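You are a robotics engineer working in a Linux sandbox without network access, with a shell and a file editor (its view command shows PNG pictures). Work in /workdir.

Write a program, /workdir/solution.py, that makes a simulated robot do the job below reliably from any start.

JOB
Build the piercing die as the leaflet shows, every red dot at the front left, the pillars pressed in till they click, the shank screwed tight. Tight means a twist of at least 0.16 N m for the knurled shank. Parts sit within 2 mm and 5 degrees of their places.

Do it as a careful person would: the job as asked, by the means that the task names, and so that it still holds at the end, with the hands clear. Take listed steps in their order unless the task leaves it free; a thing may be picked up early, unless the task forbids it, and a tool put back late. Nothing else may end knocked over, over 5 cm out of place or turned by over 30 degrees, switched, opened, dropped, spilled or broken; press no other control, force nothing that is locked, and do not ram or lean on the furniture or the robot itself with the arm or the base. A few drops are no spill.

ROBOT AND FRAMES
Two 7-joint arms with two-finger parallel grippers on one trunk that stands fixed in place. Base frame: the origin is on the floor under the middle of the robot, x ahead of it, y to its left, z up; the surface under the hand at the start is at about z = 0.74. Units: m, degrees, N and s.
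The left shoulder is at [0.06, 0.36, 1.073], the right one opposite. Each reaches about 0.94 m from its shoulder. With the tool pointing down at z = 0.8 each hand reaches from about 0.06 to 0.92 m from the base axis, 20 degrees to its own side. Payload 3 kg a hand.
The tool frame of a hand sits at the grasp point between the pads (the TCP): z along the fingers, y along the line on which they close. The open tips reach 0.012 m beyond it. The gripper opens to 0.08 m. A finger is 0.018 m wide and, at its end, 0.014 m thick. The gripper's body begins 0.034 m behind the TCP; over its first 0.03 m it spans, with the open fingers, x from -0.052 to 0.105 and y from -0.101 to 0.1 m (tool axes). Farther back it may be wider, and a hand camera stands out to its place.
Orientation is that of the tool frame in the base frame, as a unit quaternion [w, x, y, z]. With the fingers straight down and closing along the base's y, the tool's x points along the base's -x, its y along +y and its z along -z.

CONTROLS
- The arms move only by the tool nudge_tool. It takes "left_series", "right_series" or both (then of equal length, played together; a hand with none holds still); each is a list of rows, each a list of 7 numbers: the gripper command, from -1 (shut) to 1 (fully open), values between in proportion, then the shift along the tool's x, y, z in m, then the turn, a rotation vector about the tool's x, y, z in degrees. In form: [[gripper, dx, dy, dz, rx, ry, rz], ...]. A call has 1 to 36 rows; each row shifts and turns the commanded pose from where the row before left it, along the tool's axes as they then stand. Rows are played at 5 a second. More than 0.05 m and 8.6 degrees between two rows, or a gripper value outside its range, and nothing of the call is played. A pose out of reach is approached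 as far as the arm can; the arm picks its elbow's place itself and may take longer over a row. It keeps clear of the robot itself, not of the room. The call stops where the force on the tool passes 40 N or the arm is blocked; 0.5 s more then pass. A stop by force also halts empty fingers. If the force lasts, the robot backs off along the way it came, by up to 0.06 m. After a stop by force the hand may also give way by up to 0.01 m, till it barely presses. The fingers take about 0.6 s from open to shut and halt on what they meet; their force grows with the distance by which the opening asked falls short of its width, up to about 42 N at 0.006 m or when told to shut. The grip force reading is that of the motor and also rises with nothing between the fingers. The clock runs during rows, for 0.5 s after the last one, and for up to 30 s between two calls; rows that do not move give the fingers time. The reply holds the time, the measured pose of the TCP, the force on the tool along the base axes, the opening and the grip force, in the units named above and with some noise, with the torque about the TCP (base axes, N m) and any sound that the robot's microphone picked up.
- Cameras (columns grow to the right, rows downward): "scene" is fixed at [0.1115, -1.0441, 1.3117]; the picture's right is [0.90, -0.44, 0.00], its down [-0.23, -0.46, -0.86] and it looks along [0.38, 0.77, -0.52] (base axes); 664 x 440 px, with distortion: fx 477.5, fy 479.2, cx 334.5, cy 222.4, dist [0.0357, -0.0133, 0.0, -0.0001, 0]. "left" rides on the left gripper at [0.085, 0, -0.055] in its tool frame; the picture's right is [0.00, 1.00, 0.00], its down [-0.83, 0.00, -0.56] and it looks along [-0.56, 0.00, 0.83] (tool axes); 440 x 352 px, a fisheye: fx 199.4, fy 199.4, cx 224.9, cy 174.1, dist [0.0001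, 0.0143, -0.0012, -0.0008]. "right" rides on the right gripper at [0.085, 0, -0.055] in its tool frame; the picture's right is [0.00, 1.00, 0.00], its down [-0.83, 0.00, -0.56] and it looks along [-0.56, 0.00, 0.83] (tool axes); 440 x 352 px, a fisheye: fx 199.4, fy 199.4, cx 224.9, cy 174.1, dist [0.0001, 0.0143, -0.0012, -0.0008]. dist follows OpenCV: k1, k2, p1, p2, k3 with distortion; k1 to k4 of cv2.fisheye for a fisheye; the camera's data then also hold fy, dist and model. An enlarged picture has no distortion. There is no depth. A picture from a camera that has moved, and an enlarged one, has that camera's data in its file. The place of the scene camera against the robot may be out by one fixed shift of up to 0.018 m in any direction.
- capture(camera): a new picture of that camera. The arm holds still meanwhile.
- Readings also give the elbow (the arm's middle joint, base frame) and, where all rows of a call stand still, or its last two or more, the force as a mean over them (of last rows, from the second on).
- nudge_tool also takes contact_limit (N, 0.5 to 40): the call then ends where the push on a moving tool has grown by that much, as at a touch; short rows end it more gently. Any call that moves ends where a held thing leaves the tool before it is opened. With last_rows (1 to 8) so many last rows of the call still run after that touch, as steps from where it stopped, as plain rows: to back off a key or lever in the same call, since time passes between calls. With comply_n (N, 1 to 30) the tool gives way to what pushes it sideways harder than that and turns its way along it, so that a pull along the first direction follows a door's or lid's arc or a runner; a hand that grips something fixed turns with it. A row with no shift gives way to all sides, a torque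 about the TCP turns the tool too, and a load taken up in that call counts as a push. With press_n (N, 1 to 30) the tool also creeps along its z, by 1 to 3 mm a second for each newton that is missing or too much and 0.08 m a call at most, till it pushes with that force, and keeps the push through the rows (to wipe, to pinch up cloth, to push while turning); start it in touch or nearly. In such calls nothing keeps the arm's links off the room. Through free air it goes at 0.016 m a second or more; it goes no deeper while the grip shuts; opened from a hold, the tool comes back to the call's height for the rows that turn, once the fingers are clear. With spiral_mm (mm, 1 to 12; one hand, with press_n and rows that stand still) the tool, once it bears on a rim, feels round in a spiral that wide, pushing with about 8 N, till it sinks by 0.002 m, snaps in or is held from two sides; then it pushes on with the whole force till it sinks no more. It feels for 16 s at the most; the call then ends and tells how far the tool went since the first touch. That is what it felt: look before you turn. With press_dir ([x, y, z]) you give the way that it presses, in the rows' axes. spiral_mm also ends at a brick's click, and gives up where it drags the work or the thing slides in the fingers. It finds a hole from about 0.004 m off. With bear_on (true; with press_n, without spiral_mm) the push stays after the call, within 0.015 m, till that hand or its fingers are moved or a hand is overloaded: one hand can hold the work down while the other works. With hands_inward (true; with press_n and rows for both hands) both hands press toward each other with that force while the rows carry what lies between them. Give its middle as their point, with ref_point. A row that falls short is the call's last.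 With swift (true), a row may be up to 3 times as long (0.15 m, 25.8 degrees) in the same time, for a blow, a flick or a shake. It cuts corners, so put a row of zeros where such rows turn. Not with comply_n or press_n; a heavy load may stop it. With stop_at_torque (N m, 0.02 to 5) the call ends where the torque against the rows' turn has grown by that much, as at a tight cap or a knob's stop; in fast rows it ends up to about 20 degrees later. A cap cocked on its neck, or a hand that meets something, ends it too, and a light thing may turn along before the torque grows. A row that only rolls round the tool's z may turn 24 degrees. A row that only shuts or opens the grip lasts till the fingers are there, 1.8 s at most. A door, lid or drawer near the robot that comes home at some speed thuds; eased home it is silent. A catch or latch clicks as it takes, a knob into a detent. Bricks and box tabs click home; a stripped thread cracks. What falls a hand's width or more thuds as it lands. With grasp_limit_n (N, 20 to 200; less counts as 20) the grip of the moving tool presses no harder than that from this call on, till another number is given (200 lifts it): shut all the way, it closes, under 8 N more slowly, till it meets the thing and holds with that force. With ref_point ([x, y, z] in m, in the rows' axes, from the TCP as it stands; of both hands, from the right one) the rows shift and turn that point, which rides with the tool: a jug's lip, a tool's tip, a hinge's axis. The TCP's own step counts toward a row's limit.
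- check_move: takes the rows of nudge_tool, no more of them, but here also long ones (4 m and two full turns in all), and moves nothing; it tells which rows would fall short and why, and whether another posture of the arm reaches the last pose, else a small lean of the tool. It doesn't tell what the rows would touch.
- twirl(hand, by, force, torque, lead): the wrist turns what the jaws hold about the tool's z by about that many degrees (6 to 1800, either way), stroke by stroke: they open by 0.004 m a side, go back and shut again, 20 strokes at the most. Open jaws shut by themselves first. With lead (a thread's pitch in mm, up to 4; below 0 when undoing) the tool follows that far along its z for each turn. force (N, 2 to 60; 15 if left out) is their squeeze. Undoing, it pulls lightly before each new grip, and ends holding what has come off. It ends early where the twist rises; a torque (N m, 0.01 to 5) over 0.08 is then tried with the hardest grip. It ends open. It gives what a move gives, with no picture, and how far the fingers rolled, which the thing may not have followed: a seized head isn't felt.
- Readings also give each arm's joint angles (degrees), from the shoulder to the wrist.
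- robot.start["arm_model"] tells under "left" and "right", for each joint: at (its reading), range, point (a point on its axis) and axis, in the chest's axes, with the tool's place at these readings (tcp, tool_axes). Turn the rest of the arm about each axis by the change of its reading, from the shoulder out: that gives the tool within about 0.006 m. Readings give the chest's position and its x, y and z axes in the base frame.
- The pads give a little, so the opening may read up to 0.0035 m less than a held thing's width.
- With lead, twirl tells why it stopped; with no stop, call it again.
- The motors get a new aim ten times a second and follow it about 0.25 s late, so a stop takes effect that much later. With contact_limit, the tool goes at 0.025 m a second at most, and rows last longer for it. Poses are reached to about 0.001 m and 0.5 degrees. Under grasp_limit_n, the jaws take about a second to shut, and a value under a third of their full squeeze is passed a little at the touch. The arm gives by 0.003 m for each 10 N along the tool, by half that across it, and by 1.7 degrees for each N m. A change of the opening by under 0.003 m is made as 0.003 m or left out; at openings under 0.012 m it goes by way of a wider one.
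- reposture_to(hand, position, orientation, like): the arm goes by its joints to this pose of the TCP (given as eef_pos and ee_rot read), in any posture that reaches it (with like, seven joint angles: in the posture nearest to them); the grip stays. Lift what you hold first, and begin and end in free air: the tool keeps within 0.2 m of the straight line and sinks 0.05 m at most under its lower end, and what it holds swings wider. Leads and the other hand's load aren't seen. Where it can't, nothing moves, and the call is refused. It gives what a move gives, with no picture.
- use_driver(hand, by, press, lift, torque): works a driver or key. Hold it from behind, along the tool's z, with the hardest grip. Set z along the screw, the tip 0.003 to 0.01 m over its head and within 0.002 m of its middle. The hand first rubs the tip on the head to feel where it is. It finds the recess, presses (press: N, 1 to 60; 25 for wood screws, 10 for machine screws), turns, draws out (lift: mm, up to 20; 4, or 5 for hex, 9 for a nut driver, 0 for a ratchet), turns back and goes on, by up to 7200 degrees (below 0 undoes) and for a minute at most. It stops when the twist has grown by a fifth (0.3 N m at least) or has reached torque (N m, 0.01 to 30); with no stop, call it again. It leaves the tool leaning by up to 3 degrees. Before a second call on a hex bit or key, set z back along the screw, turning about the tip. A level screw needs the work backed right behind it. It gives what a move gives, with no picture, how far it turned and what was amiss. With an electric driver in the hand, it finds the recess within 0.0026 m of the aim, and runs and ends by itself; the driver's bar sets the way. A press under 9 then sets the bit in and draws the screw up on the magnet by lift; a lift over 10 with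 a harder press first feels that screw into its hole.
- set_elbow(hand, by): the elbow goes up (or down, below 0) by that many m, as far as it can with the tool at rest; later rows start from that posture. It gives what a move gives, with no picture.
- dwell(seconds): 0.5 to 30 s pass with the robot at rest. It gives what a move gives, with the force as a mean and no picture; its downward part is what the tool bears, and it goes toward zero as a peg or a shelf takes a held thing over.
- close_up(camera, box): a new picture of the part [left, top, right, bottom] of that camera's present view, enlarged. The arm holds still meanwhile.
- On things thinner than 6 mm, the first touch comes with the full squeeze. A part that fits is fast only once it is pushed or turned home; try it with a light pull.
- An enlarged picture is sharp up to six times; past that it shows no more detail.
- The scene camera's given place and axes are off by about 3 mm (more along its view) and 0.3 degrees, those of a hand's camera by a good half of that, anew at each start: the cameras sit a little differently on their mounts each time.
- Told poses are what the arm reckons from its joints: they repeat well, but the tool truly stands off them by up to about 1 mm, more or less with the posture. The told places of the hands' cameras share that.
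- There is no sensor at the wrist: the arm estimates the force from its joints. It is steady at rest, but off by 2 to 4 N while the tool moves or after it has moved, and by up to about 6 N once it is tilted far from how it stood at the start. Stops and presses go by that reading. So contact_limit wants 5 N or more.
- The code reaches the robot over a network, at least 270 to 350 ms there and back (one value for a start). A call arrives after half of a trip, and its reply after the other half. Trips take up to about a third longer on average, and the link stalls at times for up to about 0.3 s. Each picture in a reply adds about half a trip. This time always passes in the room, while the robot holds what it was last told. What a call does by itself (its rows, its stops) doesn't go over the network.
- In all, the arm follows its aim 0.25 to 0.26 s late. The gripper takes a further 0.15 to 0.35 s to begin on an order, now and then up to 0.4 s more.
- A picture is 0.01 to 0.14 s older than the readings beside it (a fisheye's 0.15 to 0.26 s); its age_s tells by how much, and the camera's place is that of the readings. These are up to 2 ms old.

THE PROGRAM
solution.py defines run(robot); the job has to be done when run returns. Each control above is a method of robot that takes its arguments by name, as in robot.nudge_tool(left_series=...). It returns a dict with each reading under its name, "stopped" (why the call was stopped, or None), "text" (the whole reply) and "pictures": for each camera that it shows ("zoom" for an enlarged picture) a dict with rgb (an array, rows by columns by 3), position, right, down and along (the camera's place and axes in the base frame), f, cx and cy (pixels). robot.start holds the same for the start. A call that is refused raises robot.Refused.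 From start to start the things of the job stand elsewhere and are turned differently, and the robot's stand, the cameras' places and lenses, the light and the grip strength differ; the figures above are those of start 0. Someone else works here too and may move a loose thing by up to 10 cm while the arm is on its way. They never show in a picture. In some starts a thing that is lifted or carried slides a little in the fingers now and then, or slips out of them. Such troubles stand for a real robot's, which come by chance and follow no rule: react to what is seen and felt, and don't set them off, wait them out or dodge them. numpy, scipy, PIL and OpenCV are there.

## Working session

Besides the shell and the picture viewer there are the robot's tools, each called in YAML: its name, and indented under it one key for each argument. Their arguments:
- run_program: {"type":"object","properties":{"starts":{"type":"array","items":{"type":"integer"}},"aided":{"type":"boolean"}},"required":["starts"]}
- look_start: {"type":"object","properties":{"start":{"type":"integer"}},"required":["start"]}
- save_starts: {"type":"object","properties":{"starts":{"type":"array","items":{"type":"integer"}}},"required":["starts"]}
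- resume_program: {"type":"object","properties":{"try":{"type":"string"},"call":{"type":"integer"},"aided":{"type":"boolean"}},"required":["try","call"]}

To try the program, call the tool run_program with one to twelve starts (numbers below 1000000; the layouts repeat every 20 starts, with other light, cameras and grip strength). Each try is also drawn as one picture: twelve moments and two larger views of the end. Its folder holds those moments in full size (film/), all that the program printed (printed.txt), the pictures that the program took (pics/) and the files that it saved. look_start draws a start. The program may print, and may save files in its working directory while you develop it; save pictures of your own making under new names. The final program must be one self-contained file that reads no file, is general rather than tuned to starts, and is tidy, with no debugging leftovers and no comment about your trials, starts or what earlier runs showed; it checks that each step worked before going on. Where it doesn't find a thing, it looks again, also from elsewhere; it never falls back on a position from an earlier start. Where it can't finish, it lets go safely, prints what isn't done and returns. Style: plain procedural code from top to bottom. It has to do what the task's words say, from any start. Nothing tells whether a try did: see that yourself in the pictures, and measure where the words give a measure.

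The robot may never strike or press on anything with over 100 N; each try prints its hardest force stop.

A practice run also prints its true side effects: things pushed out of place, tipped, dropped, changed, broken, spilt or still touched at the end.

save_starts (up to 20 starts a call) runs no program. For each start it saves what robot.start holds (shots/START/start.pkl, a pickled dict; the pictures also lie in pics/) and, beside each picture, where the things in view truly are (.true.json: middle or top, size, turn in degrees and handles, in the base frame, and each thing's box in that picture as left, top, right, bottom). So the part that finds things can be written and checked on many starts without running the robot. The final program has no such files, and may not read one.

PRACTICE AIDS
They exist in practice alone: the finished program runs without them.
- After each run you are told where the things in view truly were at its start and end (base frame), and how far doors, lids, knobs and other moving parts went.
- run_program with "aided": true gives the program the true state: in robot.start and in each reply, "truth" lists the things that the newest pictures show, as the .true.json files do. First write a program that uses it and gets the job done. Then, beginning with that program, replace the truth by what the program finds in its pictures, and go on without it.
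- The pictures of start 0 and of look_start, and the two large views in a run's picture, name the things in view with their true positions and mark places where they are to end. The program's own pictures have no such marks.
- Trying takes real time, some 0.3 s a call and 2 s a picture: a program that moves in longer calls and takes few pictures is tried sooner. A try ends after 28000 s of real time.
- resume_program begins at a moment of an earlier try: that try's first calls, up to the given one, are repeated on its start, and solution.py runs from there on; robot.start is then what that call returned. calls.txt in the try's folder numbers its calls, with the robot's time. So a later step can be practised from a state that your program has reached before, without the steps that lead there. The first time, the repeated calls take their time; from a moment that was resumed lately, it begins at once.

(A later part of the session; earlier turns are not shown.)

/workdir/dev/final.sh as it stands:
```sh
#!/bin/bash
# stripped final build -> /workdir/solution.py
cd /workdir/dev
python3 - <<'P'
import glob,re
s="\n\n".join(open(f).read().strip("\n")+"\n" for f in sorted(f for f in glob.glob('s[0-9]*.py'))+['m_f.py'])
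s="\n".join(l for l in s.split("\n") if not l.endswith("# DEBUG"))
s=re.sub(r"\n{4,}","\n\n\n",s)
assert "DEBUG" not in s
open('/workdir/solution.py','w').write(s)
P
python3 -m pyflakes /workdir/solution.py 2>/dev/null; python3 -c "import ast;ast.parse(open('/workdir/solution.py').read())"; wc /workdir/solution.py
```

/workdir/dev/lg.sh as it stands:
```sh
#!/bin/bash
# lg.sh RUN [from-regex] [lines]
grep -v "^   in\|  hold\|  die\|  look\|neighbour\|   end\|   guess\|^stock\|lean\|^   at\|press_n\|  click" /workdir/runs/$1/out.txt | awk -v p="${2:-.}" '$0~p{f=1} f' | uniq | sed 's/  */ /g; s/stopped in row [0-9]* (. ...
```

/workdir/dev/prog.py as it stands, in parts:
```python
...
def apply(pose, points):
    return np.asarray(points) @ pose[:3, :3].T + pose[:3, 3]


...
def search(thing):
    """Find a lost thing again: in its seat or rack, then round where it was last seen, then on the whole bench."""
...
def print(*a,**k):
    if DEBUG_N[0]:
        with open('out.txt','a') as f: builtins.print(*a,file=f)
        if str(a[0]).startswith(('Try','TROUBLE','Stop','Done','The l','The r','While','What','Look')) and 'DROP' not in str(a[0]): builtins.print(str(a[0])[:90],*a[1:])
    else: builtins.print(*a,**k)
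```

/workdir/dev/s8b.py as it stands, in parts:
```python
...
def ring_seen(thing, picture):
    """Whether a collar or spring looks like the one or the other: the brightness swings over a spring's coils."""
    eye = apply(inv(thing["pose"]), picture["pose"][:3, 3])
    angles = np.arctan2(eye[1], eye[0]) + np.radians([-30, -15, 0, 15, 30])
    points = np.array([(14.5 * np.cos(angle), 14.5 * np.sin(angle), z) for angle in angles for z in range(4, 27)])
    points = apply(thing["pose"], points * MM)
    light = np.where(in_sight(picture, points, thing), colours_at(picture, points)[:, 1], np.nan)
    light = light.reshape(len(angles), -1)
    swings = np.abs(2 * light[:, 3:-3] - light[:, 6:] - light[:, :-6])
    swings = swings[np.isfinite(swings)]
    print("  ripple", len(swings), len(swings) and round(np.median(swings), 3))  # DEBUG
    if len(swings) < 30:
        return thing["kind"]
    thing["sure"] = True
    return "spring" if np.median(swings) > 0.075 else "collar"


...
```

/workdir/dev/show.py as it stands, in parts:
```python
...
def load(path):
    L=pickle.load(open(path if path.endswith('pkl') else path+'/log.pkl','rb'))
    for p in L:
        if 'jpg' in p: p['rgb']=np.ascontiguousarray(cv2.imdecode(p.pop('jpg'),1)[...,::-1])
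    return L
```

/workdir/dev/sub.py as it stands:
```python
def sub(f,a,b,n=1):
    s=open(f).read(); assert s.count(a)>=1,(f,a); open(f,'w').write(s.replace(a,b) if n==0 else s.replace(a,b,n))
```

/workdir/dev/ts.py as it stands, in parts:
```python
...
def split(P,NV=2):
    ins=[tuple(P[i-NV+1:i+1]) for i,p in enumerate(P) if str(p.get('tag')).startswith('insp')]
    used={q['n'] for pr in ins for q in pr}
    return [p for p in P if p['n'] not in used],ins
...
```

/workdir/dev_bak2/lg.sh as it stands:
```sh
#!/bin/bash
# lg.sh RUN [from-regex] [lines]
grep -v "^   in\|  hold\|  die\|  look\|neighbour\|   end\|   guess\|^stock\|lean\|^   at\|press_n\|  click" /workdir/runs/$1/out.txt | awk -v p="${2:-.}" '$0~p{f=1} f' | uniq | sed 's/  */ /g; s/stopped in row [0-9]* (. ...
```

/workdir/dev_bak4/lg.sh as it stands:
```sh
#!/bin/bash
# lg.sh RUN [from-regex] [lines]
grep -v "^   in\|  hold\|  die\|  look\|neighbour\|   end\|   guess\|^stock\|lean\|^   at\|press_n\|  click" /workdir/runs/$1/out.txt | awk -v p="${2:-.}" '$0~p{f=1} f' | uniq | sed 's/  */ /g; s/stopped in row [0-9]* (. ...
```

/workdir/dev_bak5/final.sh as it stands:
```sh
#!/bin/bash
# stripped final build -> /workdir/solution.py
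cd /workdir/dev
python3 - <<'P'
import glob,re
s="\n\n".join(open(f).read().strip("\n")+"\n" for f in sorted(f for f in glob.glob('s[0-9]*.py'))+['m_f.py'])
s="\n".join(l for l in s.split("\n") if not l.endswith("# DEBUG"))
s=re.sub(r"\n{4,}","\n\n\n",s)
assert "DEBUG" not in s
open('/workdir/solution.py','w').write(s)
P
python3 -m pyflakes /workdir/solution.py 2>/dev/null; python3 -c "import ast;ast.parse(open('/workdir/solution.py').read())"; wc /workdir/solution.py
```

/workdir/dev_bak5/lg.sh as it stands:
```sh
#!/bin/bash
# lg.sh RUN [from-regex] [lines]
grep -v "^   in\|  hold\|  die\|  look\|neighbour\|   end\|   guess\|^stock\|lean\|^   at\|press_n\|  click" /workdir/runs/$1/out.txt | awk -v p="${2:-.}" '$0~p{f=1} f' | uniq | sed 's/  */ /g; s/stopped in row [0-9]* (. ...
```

run_program:
  starts: [622,624,628,629,630,631,632,633,639]

```text
start 622: the program ran to its end; ended at 1478 s after 713 calls; force stops 0; side effects: none; picture: runs/042_start622/film.png
truly, at the start (base frame, m): dowel middle [0.615, 0.063, 0.775], turned -90.0 degrees; stop collar middle [0.499, -0.028, 0.755], turned 47.0 degrees; pillar spring middle [0.485, -0.665, 0.756], turned -176.0 degrees; dowel middle [0.615, 0.017, 0.775], turned -90.0 degrees; stop collar middle [0.555, -0.026, 0.755], turned 80.0 degrees; pillar spring middle [0.748, -0.453, 0.756], turned -142.0 degrees; small die button middle [0.722, -0.195, 0.753], turned 33.0 degrees; small punch middle [0.432, -0.23, 0.768], turned 118.0 degrees; medium die button middle [0.384, -0.177, 0.753], turned -134.0 degrees; medium punch middle [0.476, -0.25, 0.768], turned -76.0 degrees; large die button middle [0.427, 0.037, 0.753], turned 87.0 degrees; large punch middle [0.68, -0.247, 0.768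], turned -153.0 degrees; die block middle [0.733, 0.096, 0.748], turned 151.0 degrees; stripper plate middle [0.518, 0.313, 0.744], turned 85.0 degrees; punch plate middle [0.402, -0.492, 0.745], turned -63.0 degrees; upper die shoe middle [0.528, -0.434, 0.756], turned -83.0 degrees
truly, at the end (base frame, m): dowel middle [0.586, -0.236, 0.766], turned -15.0 degrees; stop collar middle [0.575, -0.114, 0.779], turned 75.0 degrees; pillar spring middle [0.574, -0.114, 0.818], turned -116.0 degrees; dowel middle [0.56, -0.146, 0.766], turned -88.0 degrees; stop collar middle [0.575, -0.266, 0.779], turned 35.0 degrees; pillar spring middle [0.574, -0.266, 0.818], turned -143.0 degrees; small die button middle [0.575, -0.167, 0.777], turned 32.0 degrees; small punch middle [0.576, -0.166, 0.826], turned 147.0 degrees; medium die button middle [0.575, -0.191, 0.777], turned -45.0 degrees; medium punch middle [0.575, -0.19, 0.826], turned -1.0 degrees; large die button middle [0.576, -0.215, 0.777], turned 132.0 degrees; large punch middle [0.575, -0.215, 0.826], turned 146.0 degrees; die block middle [0.575, -0.19, 0.772], turned -90.0 degrees; stripper plate middle [0.575, -0.19, 0.798], turned -90.0 degrees; punch plate middle [0.575, -0.19, 0.839], turned -90.0 degrees; upper die shoe middle [0.575, -0.19, 0.86], turned -90.0 degrees
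Done 1468.8

start 624: the program ran to its end; ended at 1491 s after 707 calls; force stops 1, the hardest at 40 N; side effects: none; picture: runs/042_start624/film.png
truly, at the start (base frame, m): dowel middle [0.665, 0.113, 0.775], turned -90.0 degrees; stop collar middle [0.742, -0.088, 0.755], turned -105.0 degrees; pillar spring middle [0.63, -0.569, 0.756], turned 177.0 degrees; dowel middle [0.665, 0.067, 0.775], turned -90.0 degrees; stop collar middle [0.72, 0.279, 0.755], turned 29.0 degrees; pillar spring middle [0.636, -0.635, 0.756], turned 170.0 degrees; small die button middle [0.469, -0.107, 0.753], turned -35.0 degrees; small punch middle [0.61, -0.393, 0.768], turned 86.0 degrees; medium die button middle [0.76, -0.376, 0.753], turned 66.0 degrees; medium punch middle [0.652, -0.297, 0.768], turned 133.0 degrees; large die button middle [0.722, -0.295, 0.753], turned 86.0 degrees; large punch middle [0.737, -0.018, 0.768], turned 92.0 degrees; die block middle [0.483, 0.001, 0.748], turned -105.0 degrees; stripper plate middle [0.528, 0.198, 0.744], turned -84.0 degrees; punch plate middle [0.491, -0.299, 0.745], turned -83.0 degrees; upper die shoe middle [0.45, -0.552, 0.756], turned 98.0 degrees
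truly, at the end (base frame, m): dowel middle [0.636, -0.186, 0.766], turned -14.0 degrees; stop collar middle [0.625, -0.064, 0.779], turned -119.0 degrees; pillar spring middle [0.625, -0.217, 0.818], turned -180.0 degrees; dowel middle [0.61, -0.096, 0.766], turned -89.0 degrees; stop collar middle [0.625, -0.216, 0.779], turned -16.0 degrees; pillar spring middle [0.625, -0.065, 0.818], turned -131.0 degrees; small die button middle [0.625, -0.116, 0.777], turned -36.0 degrees; small punch middle [0.625, -0.116, 0.825], turned 135.0 degrees; medium die button middle [0.625, -0.14, 0.777], turned 157.0 degrees; medium punch middle [0.625, -0.14, 0.825], turned 134.0 degrees; large die button middle [0.626, -0.165, 0.777], turned 146.0 degrees; large punch middle [0.625, -0.165, 0.825], turned -178.0 degrees; die block middle [0.626, -0.14, 0.772], turned -90.0 degrees; stripper plate middle [0.626, -0.14, 0.798], turned -90.0 degrees; punch plate middle [0.625, -0.14, 0.839], turned -90.0 degrees; upper die shoe middle [0.625, -0.14, 0.86], turned -90.0 degrees
Done 1481.6

start 628: the program ran to its end; ended at 1648 s after 763 calls; force stops 0; side effects: none; picture: runs/042_start628/film.png
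truly, at the start (base frame, m): dowel middle [0.515, 0.163, 0.775], turned -90.0 degrees; stop collar middle [0.612, 0.122, 0.755], turned 162.0 degrees; pillar spring middle [0.262, -0.394, 0.756], turned 2.0 degrees; dowel middle [0.515, 0.117, 0.775], turned -90.0 degrees; stop collar middle [0.447, 0.099, 0.755], turned -19.0 degrees; pillar spring middle [0.503, -0.542, 0.756], turned 93.0 degrees; small die button middle [0.367, 0.032, 0.753], turned 121.0 degrees; small punch middle [0.271, -0.343, 0.768], turned -2.0 degrees; medium die button middle [0.365, -0.528, 0.753], turned 129.0 degrees; medium punch middle [0.57, -0.052, 0.768], turned 34.0 degrees; large die button middle [0.613, -0.272, 0.753], turned 176.0 degrees; large punch middle [0.263, -0.506, 0.768], turned 174.0 degrees; die block middle [0.313, -0.099, 0.748], turned -91.0 degrees; stripper plate middle [0.66, 0.311, 0.744], turned 97.0 degrees; punch plate middle [0.32, -0.34, 0.745], turned -90.0 degrees; upper die shoe middle [0.439, -0.328, 0.756], turned -94.0 degrees
truly, at the end (base frame, m): dowel middle [0.486, -0.136, 0.766], turned 60.0 degrees; stop collar middle [0.475, -0.166, 0.779], turned 173.0 degrees; pillar spring middle [0.475, -0.166, 0.818], turned 92.0 degrees; dowel middle [0.46, -0.046, 0.766], turned -90.0 degrees; stop collar middle [0.475, -0.014, 0.779], turned -19.0 degrees; pillar spring middle [0.474, -0.015, 0.818], turned -161.0 degrees; small die button middle [0.475, -0.066, 0.777], turned 106.0 degrees; medium punch middle [0.475, -0.09, 0.826], turned -41.0 degrees; large die button middle [0.476, -0.115, 0.777], turned -108.0 degrees; large punch middle [0.475, -0.115, 0.826], turned -67.0 degrees; die block middle [0.475, -0.09, 0.772], turned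 -90.0 degrees; stripper plate middle [0.475, -0.09, 0.798], turned -90.0 degrees; punch plate middle [0.475, -0.09, 0.839], turned -90.0 degrees; upper die shoe middle [0.475, -0.09, 0.86], turned -90.0 degrees; guide pillar middle [0.475, -0.166, 0.811], turned -119.0 degrees; guide pillar middle [0.475, -0.014, 0.811], turned -89.0 degrees
Trying again, as the collar is not where it was.
Done 1638.6

start 629: the program ran to its end; ended at 1520 s after 719 calls; force stops 0; side effects: none; picture: runs/042_start629/film.png
truly, at the start (base frame, m): dowel middle [0.515, 0.013, 0.775], turned -90.0 degrees; stop collar middle [0.637, 0.189, 0.755], turned 39.0 degrees; pillar spring middle [0.51, -0.743, 0.756], turned 174.0 degrees; dowel middle [0.515, -0.033, 0.775], turned -90.0 degrees; stop collar middle [0.366, -0.208, 0.755], turned 99.0 degrees; pillar spring middle [0.328, -0.683, 0.756], turned 107.0 degrees; small die button middle [0.364, -0.076, 0.753], turned 168.0 degrees; small punch middle [0.564, -0.226, 0.768], turned 59.0 degrees; medium die button middle [0.294, -0.261, 0.753], turned 31.0 degrees; medium punch middle [0.59, -0.455, 0.768], turned -39.0 degrees; large die button middle [0.56, -0.377, 0.753], turned -73.0 degrees; large punch middle [0.371, -0.322, 0.768], turned 75.0 degrees; die block middle [0.333, 0.03, 0.748], turned 110.0 degrees; stripper plate middle [0.357, 0.247, 0.744], turned 103.0 degrees; punch plate middle [0.313, -0.495, 0.745], turned -101.0 degrees; upper die shoe middle [0.407, -0.484, 0.756], turned -92.0 degrees
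truly, at the end (base frame, m): dowel middle [0.486, -0.286, 0.766], turned -15.0 degrees; stop collar middle [0.475, -0.164, 0.779], turned 8.0 degrees; pillar spring middle [0.474, -0.164, 0.818], turned -110.0 degrees; dowel middle [0.46, -0.196, 0.766], turned -105.0 degrees; stop collar middle [0.476, -0.316, 0.779], turned 69.0 degrees; pillar spring middle [0.474, -0.316, 0.818], turned 152.0 degrees; small die button middle [0.475, -0.215, 0.777], turned 138.0 degrees; small punch middle [0.475, -0.216, 0.825], turned -76.0 degrees; medium punch middle [0.475, -0.24, 0.825], turned 67.0 degrees; large die button middle [0.475, -0.265, 0.777], turned 107.0 degrees; large punch middle [0.475, -0.265, 0.825], turned 0.0 degrees; die block middle [0.475, -0.24, 0.772], turned -90.0 degrees; stripper plate middle [0.475, -0.24, 0.798], turned -90.0 degrees; punch plate middle [0.475, -0.24, 0.839], turned -90.0 degrees; upper die shoe middle [0.475, -0.24, 0.86], turned -90.0 degrees; guide pillar middle [0.475, -0.164, 0.811], turned -105.0 degrees
Done 1512.1

start 630: the program ran to its end; ended at 1461 s after 702 calls; force stops 0; side effects: none; picture: runs/042_start630/film.png
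truly, at the start (base frame, m): dowel middle [0.665, 0.013, 0.775], turned -90.0 degrees; stop collar middle [0.551, 0.163, 0.755], turned -78.0 degrees; pillar spring middle [0.573, -0.791, 0.756], turned -131.0 degrees; dowel middle [0.665, -0.033, 0.775], turned -90.0 degrees; stop collar middle [0.615, 0.102, 0.755], turned 30.0 degrees; pillar spring middle [0.419, -0.571, 0.756], turned -145.0 degrees; small die button middle [0.538, -0.338, 0.753], turned -4.0 degrees; small punch middle [0.565, -0.607, 0.768], turned 128.0 degrees; medium die button middle [0.53, -0.187, 0.753], turned -127.0 degrees; medium punch middle [0.542, -0.266, 0.768], turned 30.0 degrees; large die button middle [0.726, -0.237, 0.753], turned -150.0 degrees; large punch middle [0.763, -0.284, 0.768], turned 32.0 degrees; die block middle [0.591, -0.038, 0.748], turned 107.0 degrees; stripper plate middle [0.483, 0.008, 0.744], turned -83.0 degrees; punch plate middle [0.444, -0.35, 0.745], turned -73.0 degrees; upper die shoe middle [0.562, -0.477, 0.756], turned -79.0 degrees
truly, at the end (base frame, m): dowel middle [0.636, -0.286, 0.766], turned -31.0 degrees; stop collar middle [0.625, -0.164, 0.779], turned -108.0 degrees; pillar spring middle [0.624, -0.164, 0.818], turned -70.0 degrees; dowel middle [0.61, -0.196, 0.766], turned -106.0 degrees; stop collar middle [0.625, -0.316, 0.779], turned 31.0 degrees; pillar spring middle [0.624, -0.317, 0.818], turned -114.0 degrees; small die button middle [0.625, -0.215, 0.777], turned -20.0 degrees; small punch middle [0.625, -0.216, 0.826], turned -163.0 degrees; medium die button middle [0.625, -0.239, 0.777], turned -9.0 degrees; medium punch middle [0.625, -0.24, 0.826], turned 119.0 degrees; large die button middle [0.625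, -0.265, 0.777], turned -45.0 degrees; large punch middle [0.625, -0.265, 0.826], turned 92.0 degrees; die block middle [0.625, -0.24, 0.772], turned -90.0 degrees; stripper plate middle [0.625, -0.24, 0.798], turned -90.0 degrees; punch plate middle [0.625, -0.24, 0.839], turned -90.0 degrees; upper die shoe middle [0.625, -0.24, 0.86], turned -90.0 degrees
Done 1452.2

start 631: the program ran to its end; ended at 1484 s after 743 calls; force stops 0; side effects: none; picture: runs/042_start631/film.png
truly, at the start (base frame, m): dowel middle [0.565, 0.113, 0.775], turned -90.0 degrees; stop collar middle [0.452, 0.053, 0.755], turned -72.0 degrees; pillar spring middle [0.74, -0.501, 0.756], turned -92.0 degrees; dowel middle [0.565, 0.067, 0.775], turned -90.0 degrees; stop collar middle [0.648, 0.097, 0.755], turned 23.0 degrees; pillar spring middle [0.376, -0.223, 0.756], turned -85.0 degrees; small die button middle [0.437, 0.009, 0.753], turned -8.0 degrees; small punch middle [0.637, -0.297, 0.768], turned -5.0 degrees; medium die button middle [0.643, -0.06, 0.753], turned 15.0 degrees; medium punch middle [0.416, -0.574, 0.768], turned -31.0 degrees; large die button middle [0.345, -0.104, 0.753], turned -177.0 degrees; large punch middle [0.478, -0.535, 0.768], turned 104.0 degrees; die block middle [0.669, 0.344, 0.748], turned -91.0 degrees; stripper plate middle [0.396, 0.259, 0.744], turned 71.0 degrees; punch plate middle [0.305, -0.379, 0.745], turned 92.0 degrees; upper die shoe middle [0.438, -0.364, 0.756], turned -92.0 degrees
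truly, at the end (base frame, m): dowel middle [0.536, -0.186, 0.766], turned -15.0 degrees; stop collar middle [0.526, -0.064, 0.779], turned -86.0 degrees; pillar spring middle [0.524, -0.064, 0.818], turned -45.0 degrees; dowel middle [0.51, -0.096, 0.766], turned -103.0 degrees; stop collar middle [0.525, -0.216, 0.779], turned 7.0 degrees; pillar spring middle [0.525, -0.215, 0.818], turned -69.0 degrees; small die button middle [0.526, -0.116, 0.777], turned -23.0 degrees; small punch middle [0.526, -0.115, 0.825], turned 40.0 degrees; medium die button middle [0.526, -0.14, 0.777], turned 75.0 degrees; medium punch middle [0.526, -0.14, 0.825], turned 89.0 degrees; large die button middle [0.525, -0.165, 0.777], turned -134.0 degrees; large punch middle [0.526, -0.165, 0.825], turned 130.0 degrees; die block middle [0.526, -0.14, 0.772], turned -90.0 degrees; stripper plate middle [0.525, -0.14, 0.798], turned -90.0 degrees; punch plate middle [0.526, -0.14, 0.839], turned -90.0 degrees; upper die shoe middle [0.525, -0.14, 0.86], turned -90.0 degrees
Trying again, as the large punch slipped out of the right hand.
Done 1475.0

start 632: the program ran to its end; ended at 1537 s after 731 calls; force stops 0; side effects: none; picture: runs/042_start632/film.png
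truly, at the start (base frame, m): dowel middle [0.715, 0.063, 0.775], turned -90.0 degrees; stop collar middle [0.642, -0.021, 0.755], turned -122.0 degrees; pillar spring middle [0.808, -0.643, 0.756], turned -130.0 degrees; dowel middle [0.715, 0.017, 0.775], turned -90.0 degrees; stop collar middle [0.816, 0.203, 0.755], turned 84.0 degrees; pillar spring middle [0.564, -0.27, 0.756], turned -148.0 degrees; small die button middle [0.469, -0.114, 0.753], turned -137.0 degrees; small punch middle [0.833, -0.238, 0.768], turned 8.0 degrees; medium die button middle [0.48, -0.324, 0.753], turned 54.0 degrees; medium punch middle [0.593, -0.22, 0.768], turned -89.0 degrees; large die button middle [0.794, -0.03, 0.753], turned 161.0 degrees; large punch middle [0.787, -0.466, 0.768], turned 118.0 degrees; die block middle [0.561, -0.121, 0.748], turned 102.0 degrees; stripper plate middle [0.669, 0.328, 0.744], turned -167.0 degrees; punch plate middle [0.519, -0.469, 0.745], turned -99.0 degrees; upper die shoe middle [0.613, -0.574, 0.756], turned -97.0 degrees
truly, at the end (base frame, m): dowel middle [0.686, -0.236, 0.766], turned -120.0 degrees; stop collar middle [0.675, -0.114, 0.779], turned -167.0 degrees; pillar spring middle [0.674, -0.266, 0.818], turned -99.0 degrees; dowel middle [0.66, -0.146, 0.766], turned -106.0 degrees; stop collar middle [0.675, -0.266, 0.779], turned 114.0 degrees; pillar spring middle [0.675, -0.115, 0.818], turned -163.0 degrees; small die button middle [0.675, -0.166, 0.777], turned -152.0 degrees; small punch middle [0.675, -0.166, 0.825], turned 22.0 degrees; medium punch middle [0.675, -0.19, 0.825], turned 2.0 degrees; large die button middle [0.675, -0.215, 0.777], turned -139.0 degrees; large punch middle [0.675, -0.215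, 0.825], turned -141.0 degrees; die block middle [0.675, -0.19, 0.772], turned -90.0 degrees; stripper plate middle [0.675, -0.19, 0.798], turned -90.0 degrees; punch plate middle [0.675, -0.19, 0.839], turned -90.0 degrees; upper die shoe middle [0.675, -0.19, 0.86], turned -90.0 degrees; guide pillar middle [0.675, -0.114, 0.811], turned -90.0 degrees
Trying again, as the stripper plate is not where it was.
Done 1527.3

start 633: the program ran to its end; ended at 2125 s after 967 calls; force stops 0; side effects: none; picture: runs/042_start633/film.png
truly, at the start (base frame, m): dowel middle [0.565, -0.037, 0.775], turned -90.0 degrees; stop collar middle [0.654, 0.105, 0.755], turned -12.0 degrees; pillar spring middle [0.655, -0.518, 0.756], turned -122.0 degrees; dowel middle [0.565, -0.083, 0.775], turned -90.0 degrees; stop collar middle [0.493, 0.131, 0.755], turned -146.0 degrees; pillar spring middle [0.31, -0.418, 0.756], turned 91.0 degrees; small die button middle [0.428, -0.312, 0.753], turned -47.0 degrees; small punch middle [0.536, -0.749, 0.768], turned -132.0 degrees; medium die button middle [0.412, -0.391, 0.753], turned 40.0 degrees; medium punch middle [0.645, -0.369, 0.768], turned 141.0 degrees; large die button middle [0.655, -0.031, 0.753], turned 17.0 degrees; large punch middle [0.395, -0.754, 0.768], turned -53.0 degrees; die block middle [0.37, 0.165, 0.748], turned 158.0 degrees; stripper plate middle [0.412, -0.05, 0.744], turned 100.0 degrees; punch plate middle [0.363, -0.561, 0.745], turned -97.0 degrees; upper die shoe middle [0.483, -0.547, 0.756], turned -83.0 degrees
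truly, at the end (base frame, m): dowel middle [0.536, -0.336, 0.766], turned -30.0 degrees; stop collar middle [0.526, -0.366, 0.779], turned -38.0 degrees; pillar spring middle [0.525, -0.215, 0.818], turned -90.0 degrees; dowel middle [0.51, -0.246, 0.766], turned -107.0 degrees; stop collar middle [0.525, -0.214, 0.779], turned -176.0 degrees; pillar spring middle [0.525, -0.367, 0.818], turned 105.0 degrees; medium punch middle [0.525, -0.29, 0.825], turned -155.0 degrees; large die button middle [0.525, -0.315, 0.777], turned 84.0 degrees; die block middle [0.525, -0.29, 0.772], turned -90.0 degrees; stripper plate middle [0.525, -0.29, 0.798], turned -90.0 degrees; punch plate middle [0.526, -0.29, 0.839], turned -90.0 degrees; upper die shoe middle [0.525, -0.29, 0.86], turned -89.0 degrees; guide pillar middle [0.525, -0.214, 0.811], turned -120.0 degrees; guide pillar middle [0.525, -0.366, 0.811], turned -121.0 degrees; knurled shank middle [0.525, -0.29, 0.892], turned -56.0 degrees
Trying again, as the large button slipped out of the right hand.
Trying again, as the large button slipped out of the right hand.
Trying again, as the large button slipped out of the right hand.
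Trying again, as the collar slipped out of the right hand.
Trying again, as the stripper plate slipped out of the right hand.
Trying again, as the shank slipped out of the right hand.
Done 2117.1

start 639: the program ran to its end; ended at 1479 s after 703 calls; force stops 0; side effects: none; picture: runs/042_start639/film.png
truly, at the start (base frame, m): dowel middle [0.515, 0.013, 0.775], turned -90.0 degrees; stop collar middle [0.583, -0.078, 0.755], turned -28.0 degrees; pillar spring middle [0.632, -0.693, 0.756], turned -140.0 degrees; dowel middle [0.515, -0.033, 0.775], turned -90.0 degrees; stop collar middle [0.548, 0.252, 0.755], turned 174.0 degrees; pillar spring middle [0.502, -0.693, 0.756], turned -138.0 degrees; small die button middle [0.429, -0.098, 0.753], turned 175.0 degrees; small punch middle [0.582, -0.321, 0.768], turned 88.0 degrees; medium die button middle [0.263, -0.582, 0.753], turned -154.0 degrees; medium punch middle [0.616, -0.529, 0.768], turned 172.0 degrees; large die button middle [0.277, -0.097, 0.753], turned -48.0 degrees; large punch middle [0.306, -0.188, 0.768], turned 94.0 degrees; die block middle [0.594, -0.204, 0.748], turned -98.0 degrees; stripper plate middle [0.399, 0.057, 0.744], turned -57.0 degrees; punch plate middle [0.315, -0.439, 0.745], turned -89.0 degrees; upper die shoe middle [0.411, -0.496, 0.756], turned -104.0 degrees
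truly, at the end (base frame, m): dowel middle [0.486, -0.286, 0.766], turned -15.0 degrees; stop collar middle [0.475, -0.164, 0.779], turned -38.0 degrees; pillar spring middle [0.474, -0.164, 0.818], turned -79.0 degrees; dowel middle [0.46, -0.196, 0.766], turned -105.0 degrees; stop collar middle [0.475, -0.316, 0.779], turned -50.0 degrees; pillar spring middle [0.474, -0.316, 0.818], turned -94.0 degrees; small die button middle [0.475, -0.215, 0.777], turned 115.0 degrees; small punch middle [0.475, -0.215, 0.825], turned -3.0 degrees; medium punch middle [0.475, -0.24, 0.825], turned -82.0 degrees; large punch middle [0.475, -0.264, 0.825], turned 63.0 degrees; die block middle [0.475, -0.239, 0.772], turned -90.0 degrees; stripper plate middle [0.475, -0.24, 0.798], turned -90.0 degrees; punch plate middle [0.475, -0.239, 0.839], turned -90.0 degrees; upper die shoe middle [0.475, -0.24, 0.86], turned -90.0 degrees; guide pillar middle [0.475, -0.316, 0.811], turned -135.0 degrees; guide pillar middle [0.475, -0.164, 0.811], turned -105.0 degrees
Done 1470.7
```

```bash
cd /workdir/dev; for d in ../runs/042_*; do echo $d $(grep -c "click True" $d/out.txt) $(grep -c "torque asked" $d/out.txt) $(grep "peak MB" $d/out.txt) $(grep "passed its limit" $d/moves.txt | cut -c1-30); done; ./lg.sh 042_start633 "take large button" 95 150 | grep -v "reposture\|size \|dot "
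```

```text
../runs/042_start622 2 1 peak MB 212
../runs/042_start624 2 1 peak MB 210 628.4 left {'press_n': 30, 'pr
../runs/042_start628 2 1 peak MB 222
../runs/042_start629 2 1 peak MB 211
../runs/042_start630 2 1 peak MB 213
../runs/042_start631 2 1 peak MB 223
../runs/042_start632 2 1 peak MB 212
../runs/042_start633 2 1 peak MB 214
../runs/042_start639 2 1 peak MB 215
take large button right cost 0.9 grip [ 0. 0. 20.] pitch -0 yaw 15 gap 38 t=422 pic 89
put ('large button', 25, 0, 24, 40) right 90 0.01 453.6 93
 458.6 right {} err [ 77.3 113.8 -20.7] [ 0.2 0.1 34.5] F [1.1, 3.2, -1.9] w 0.0 q [-12 33 27 122 -29 31 -20]  the held thing left the tool {}
Trying again, as the large button slipped out of the right hand.
 inspect [ 626. -185. 750.] [0.69] 504.6
 search large button 0.69 [ 633.35 -196.17 750. -93.15 50.02 93.15] 
take large button right cost 1.0 grip [-3.8 0. 2. ] pitch -90 yaw 124 gap 38 t=505 pic 98
hand over right [384.75 0. 820. -74.5 106.39 38.78] [ 0. 0. 29. 177.27 31.26 -0. ] 528.6
set down large button [474.75 68.86 740. 0. -0. 120. ] 558.3
 569.0 left {'contact_limit': 7} err [-0.4 0. 1.9] [-0.1 0.4 -0.2] F [0.2, -1.0, 1.0] w 0.0187 q [ 59 30 -20 132 27 22 -24]  F changed by as much as w
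take large button right cost 1.0 grip [ 0. 0. 20.] pitch -0 yaw 15 gap 38 t=573 pic 104
put ('large button', 25, 0, 24, 40) right 90 0.008 600.2 108
 604.1 right {} err [ 5. 237.2 -13.7] [-0.3 -0.2 46.9] F [-0.7, 0.4, -2.5] w 0.0 q [ -2 31 30 126 -30 31 8]  the held thing left the tool {}
Trying again, as the large button slipped out of the right hand.
 inspect [ 464. -169. 750.] [0.69] 649.0
 search large button 0.69 [ 460.29 -179.87 750. -55.25 77.16 55.25] 
take large button right cost 10.6 grip [-3.8 -6. 13. ] pitch -0 yaw -19 gap 44 t=649 pic 113
set down large button [ 483.52 -104.59 750. 23.68 87.72 -23.68] 674.6
 684.7 right {'contact_limit': 7} err [-0.1 0.7 3. ] [0.1 0. 0.2] F [-0.3, 3.0, -1.0] w 0.0255 q [-16 39 39 131 -56 29 9]  F changed by as much as was
take large button right cost 0.7 grip [-3.8 0. 2. ] pitch -90 yaw -30 gap 38 t=688 pic 118
hand over right [384.75 0. 820. -74.5 106.39 38.78] [ 0. -0. 29. -177.27 -31.26 0. ] 712.4
set down large button [474.75 68.86 740. 0. -0. 120. ] 742.7
take large button right cost 1.0 grip [ 0. 0. 20.] pitch -0 yaw 15 gap 38 t=758 pic 125
put ('large button', 25, 0, 24, 40) right -90 0.01 785.4 129
 787.7 right {} err [-39.7 365. 18.4] [ 0.1 0.3 -99.3] F [1.6, -0.5, -0.8] w 0.0 q [ 20 30 24 118 -19 36 48]  the held thing left the tool; {}
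Trying again, as the large button slipped out of the right hand.
 inspect [415. 178. 750.] [0.52] 833.1
 search large button 0.52 [417.2 173.28 740. 0. 0. -0.1 ] 
take large button right cost 0.8 grip [ 0. 0. 20.] pitch -0 yaw 60 gap 38 t=833 pic 134
put ('large button', 25, 0, 24, 40) right 90 0.01 860.0 138
 after large button 0.69 [-0.44 -0.06 0.92]
take pillar right cost 0.0 grip [ 0. 0. 112.] pitch -0 yaw 45 gap 36 t=893 pic 144
put ('pillar', -76, 0, 6, 24) right 15 0.0 910.8 148
 short: _width: 0.0797 | left_grip_force: 0.1 | right_eef_pos: [0.5236, -0.2129, 0.8774] | right_force: [1.0, -0.9, -1.8] | right_mean force: [0.84, -
 after pillar 0.53 [ 0.55 0.5 -0.74]
take pillar right cost 0.0 grip [ 0. 0. 112.] pitch -0 yaw 30 gap 36 t=952 pic 154
put ('pillar', 76, 0, 6, 24) right 0 0.0 967.9 158
 short: width: 0.0797 | left_grip_force: 0.1 | right_eef_pos: [0.5257, -0.3664, 0.8743] | right_force: [0.2, -0.4, -1.2] | right_mean force: [0.17, -0
 after pillar 0.51 [0.26 0.26 1.02]
take collar right cost 1.9 grip [ 0. 0. 22.] pitch -0 yaw 45 gap 48 t=1010 pic 164
 ripple 85 0.011
put ('collar', -76, 0, 24, 136) right 15 0.06 1042.4 167
 after collar 0.56 [ 0.46 -0.11 -1.75]
take collar right cost 2.1 grip [ 0. 0. 22.] pitch -0 yaw 45 gap 48 t=1087 pic 173
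 ripple 85 0.013
put ('collar', 76, 0, 24, 136) right 0 0.06 1110.9 176
 1114.4 right {} err [132.5 439.3 -77.6] [ -0.2 -0.5 -42.3] F [1.3, -0.4, -1.5] w 0.0 q [ 21 51 20 78 -20 54 3]  the held thing left the tool; {}
Trying again, as the collar slipped out of the right hand.
 inspect [657. 89. 755.] [0.67] 1139.5
 search collar 0.67 [655.98 87.72 740. 0. 0. 0.16] 
take collar right cost 1.9 grip [ 0. 0. 22.] pitch -0 yaw 30 gap 48 t=1140 pic 181
 ripple 85 0.011
put ('collar', 76, 0, 24, 136) right 0 0.06 1175.3 184
 after collar 0.43 [ 0.51 0.26 -1.18]
take stripper plate right cost 2.7 grip [-22. 0. 13.] pitch -0 yaw 99 gap 68 t=1222 pic 190
 1239.4 right {} err [ 0.4 -0.4 -0.5] [ 0.1 0.1 -0.1] F [-2.9, 0.0, -0.7] w 0.0296 q [ 16 25 18 142 -30 16 -38]  the held thing left the tool; {}
Trying again, as the stripper plate slipped out of the right hand.
 inspect [ 445. -133. 748.] [0.55] 1287.2
 search stripper plate 0.55 [413.08 -51.34 740. 0. 0. 99.24] 
take stripper plate right cost 2.7 grip [-22. 0. 13.] pitch -0 yaw 99 gap 68 t=1287 pic 198
put ('stripper plate', 0, 0, 54, 136) right -90 0.0 1313.3 201
 after stripper plate 0.57 [-0.65 0.19 0.31]
take spring right cost 1.2 grip [ 0. 0. 22.] pitch -0 yaw -15 gap 48 t=1369 pic 207
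 ripple 85 0.374
put ('spring', -76, 0, 62, 136) right 15 0.02 1398.6 211
 after spring 0.35 [ 1.46 -0.44 -3.16]
take spring right cost 6.0 grip [ 0. 0. 23.1] pitch 24 yaw -15 gap 48 t=1454 pic 217
 ripple 85 0.042
put ('spring', 76, 0, 62, 136) right 0 0.016 1479.7 221
 after spring 0.45 [ 0.57 -0.23 -4.31]
take punch plate right cost 1.7 grip [ 0. 0. 14.1] pitch 8 yaw -97 gap 68 t=1522 pic 227
put ('punch plate', 0, 0, 94, 136) right -90 0.0 1539.0 231
 after punch plate 0.58 [-0.46 0.05 1.03]
take small punch right cost 0.7 grip [ 0. 0. 50.] pitch -0 yaw -45 gap 34 t=1585 pic 237
put ('small punch', -24, 0, 58, 104) right 45 0.01 1602.6 241
 after small punch 0.53 [-0.23 -0.13 -0.36]
take medium punch right cost 1.0 grip [ 0. 0. 50.] pitch -0 yaw 30 gap 36 t=1644 pic 247
put ('medium punch', 0, 0, 58, 104) right 90 0.01 1659.7 250
 after medium punch 0.52 [-0.18 0.09 0.47]
take large punch right cost 0.9 grip [ 0. 0. 50.] pitch -0 yaw -45 gap 38 t=1710 pic 256
```

View /workdir/runs/042_start633/film.png

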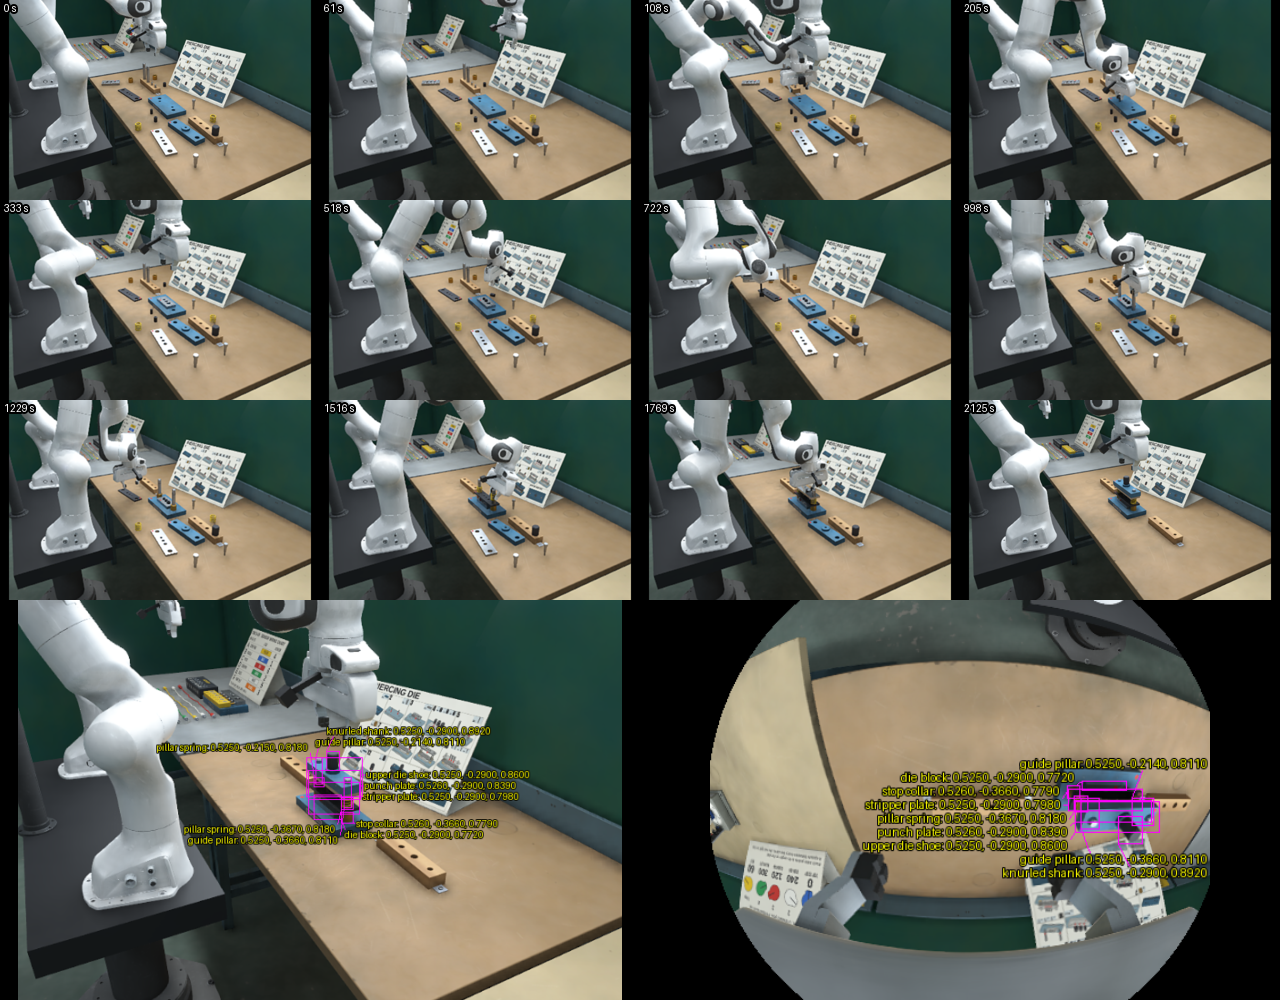

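```bash
cd /workdir/dev; python3 - <<'E'
import glob,re
R={'spring':[],'collar':[]}
for f in sorted(glob.glob('/workdir/runs/0[2-4]*/out.txt')):
    last=None
    for l in open(f):
        if l.startswith('take '): last=l
        m=re.match(r'\s+ripple (\d+) ([\d.]+)',l)
        if m and int(m[1])>=30 and last:
            k=last.split()[1]; R[k].append((float(m[2]),int(m[1]),re.search(r'pitch (\S+)',last)[1],f.split('/')[3],re.search(r'pic (\d+)',last)[1]))
print(len(R['spring']),sorted(R['spring'])[:10]); print(len(R['collar']),sorted(R['collar'])[-8:])
print([(r[0],r[2]) for r in sorted(R['spring']) if r[2] not in('0','-0')])
E
```

```text
77 [(0.007, 85, '-70', '028_start405', '257'), (0.042, 85, '24', '042_start633', '217'), (0.065, 85, '24', '027_start313', '185'), (0.115, 85, '16', '036_start506', '251'), (0.182, 85, '-0', '031_start403', '146'), (0.186, 85, '-0', '036_start508', '224'), (0.188, 85, '-0', '035_start403', '146'), (0.192, 85, '-0', '036_start512', '198'), (0.194, 85, '8', '041_start616', '155'), (0.21, 85, '-0', '036_start510', '268')]
78 [(0.034, 85, '-0', '036_start514', '243'), (0.034, 85, '-16', '027_start304', '129'), (0.035, 85, '-0', '028_start403', '186'), (0.037, 85, '-0', '028_start415', '144'), (0.039, 85, '-0', '027_start311', '135'), (0.04, 85, '-0', '028_start418', '202'), (0.042, 85, '-16', '028_start403', '196'), (0.431, 85, '-0', '036_start514', '240')]
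[(0.007, '-70'), (0.042, '24'), (0.065, '24'), (0.115, '16'), (0.194, '8'), (0.298, '8'), (0.406, '-90'), (0.409, '-90'), (0.485, '-90'), (0.513, '-90'), (0.626, '-16'), (0.661, '-16'), (0.663, '-16'), (0.667, '-16')]
```

```bash
cd /workdir/dev; cat > t.py <<'E'
from tl import *
import glob
for run in ['042_start633','041_start616','042_start628','027_start313','036_start506','036_start514']:
    L=pickle.load(open(f'/workdir/runs/{run}/log.pkl','rb')); out=[]
    for a,b in zip(L,L[1:]):
        if a.get('tag') in('look spring','look collar') and b.get('tag')=='hold':
            k=a['tag'].split()[1]; P=min([p for kk,s,p in a['things'] if kk==k],key=lambda p:norm(p[:3,3]-a['tool'][:3,3]))
            e=apply(inv(P),a['pose'][:3,3]); out.append((k[0],a['n'],round(np.hypot(*e[:2])/abs(e[2]-.015),2)))
    print(run,out)
E
python3 t.py
```

```text
042_start633 [('c', 165, np.float64(0.93)), ('c', 174, np.float64(0.93)), ('c', 182, np.float64(0.93)), ('s', 209, np.float64(0.9)), ('s', 219, np.float64(0.43))]
041_start616 [('c', 119, np.float64(0.93)), ('c', 128, np.float64(0.94)), ('s', 147, np.float64(0.94)), ('s', 157, np.float64(0.73))]
042_start628 [('c', 124, np.float64(0.96)), ('c', 140, np.float64(0.95)), ('s', 159, np.float64(0.93)), ('s', 169, np.float64(1.42))]
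027_start313 [('c', 149, np.float64(0.91)), ('c', 158, np.float64(0.92)), ('s', 177, np.float64(0.91)), ('s', 187, np.float64(0.42))]
036_start506 [('c', 198, np.float64(0.73)), ('c', 207, np.float64(1.17)), ('c', 224, np.float64(0.95)), ('s', 243, np.float64(0.91)), ('s', 252, np.float64(0.57)), ('s', 261, np.float64(0.91))]
036_start514 [('c', 245, np.float64(0.94)), ('c', 254, np.float64(1.17)), ('c', 262, np.float64(0.93)), ('s', 281, np.float64(0.93)), ('s', 291, np.float64(0.91))]
```

```bash
cd /workdir/dev; python3 - <<'E'
from sub import sub
sub('s8b.py','''    if len(swings) < 30:
        return thing["kind"]''','''    too_steep = np.hypot(*eye[:2]) < 0.65 * abs(eye[2] - thing["height"] / 2)
    if len(swings) < 30 or too_steep:
        return thing["kind"]''')
E
./final.sh; awk 'length>120{print FNR": "length}' ../solution.py; grep -c "DEBUG\|open(\|pickle" ../solution.py; rm -rf ../dev_bak6; cp -r ../dev ../dev_bak6; md5sum ../solution.py
```

```text
  2340  14549 112347 /workdir/solution.py
0
fc09900cd4c3926d67095d858a08475f  ../solution.py
```

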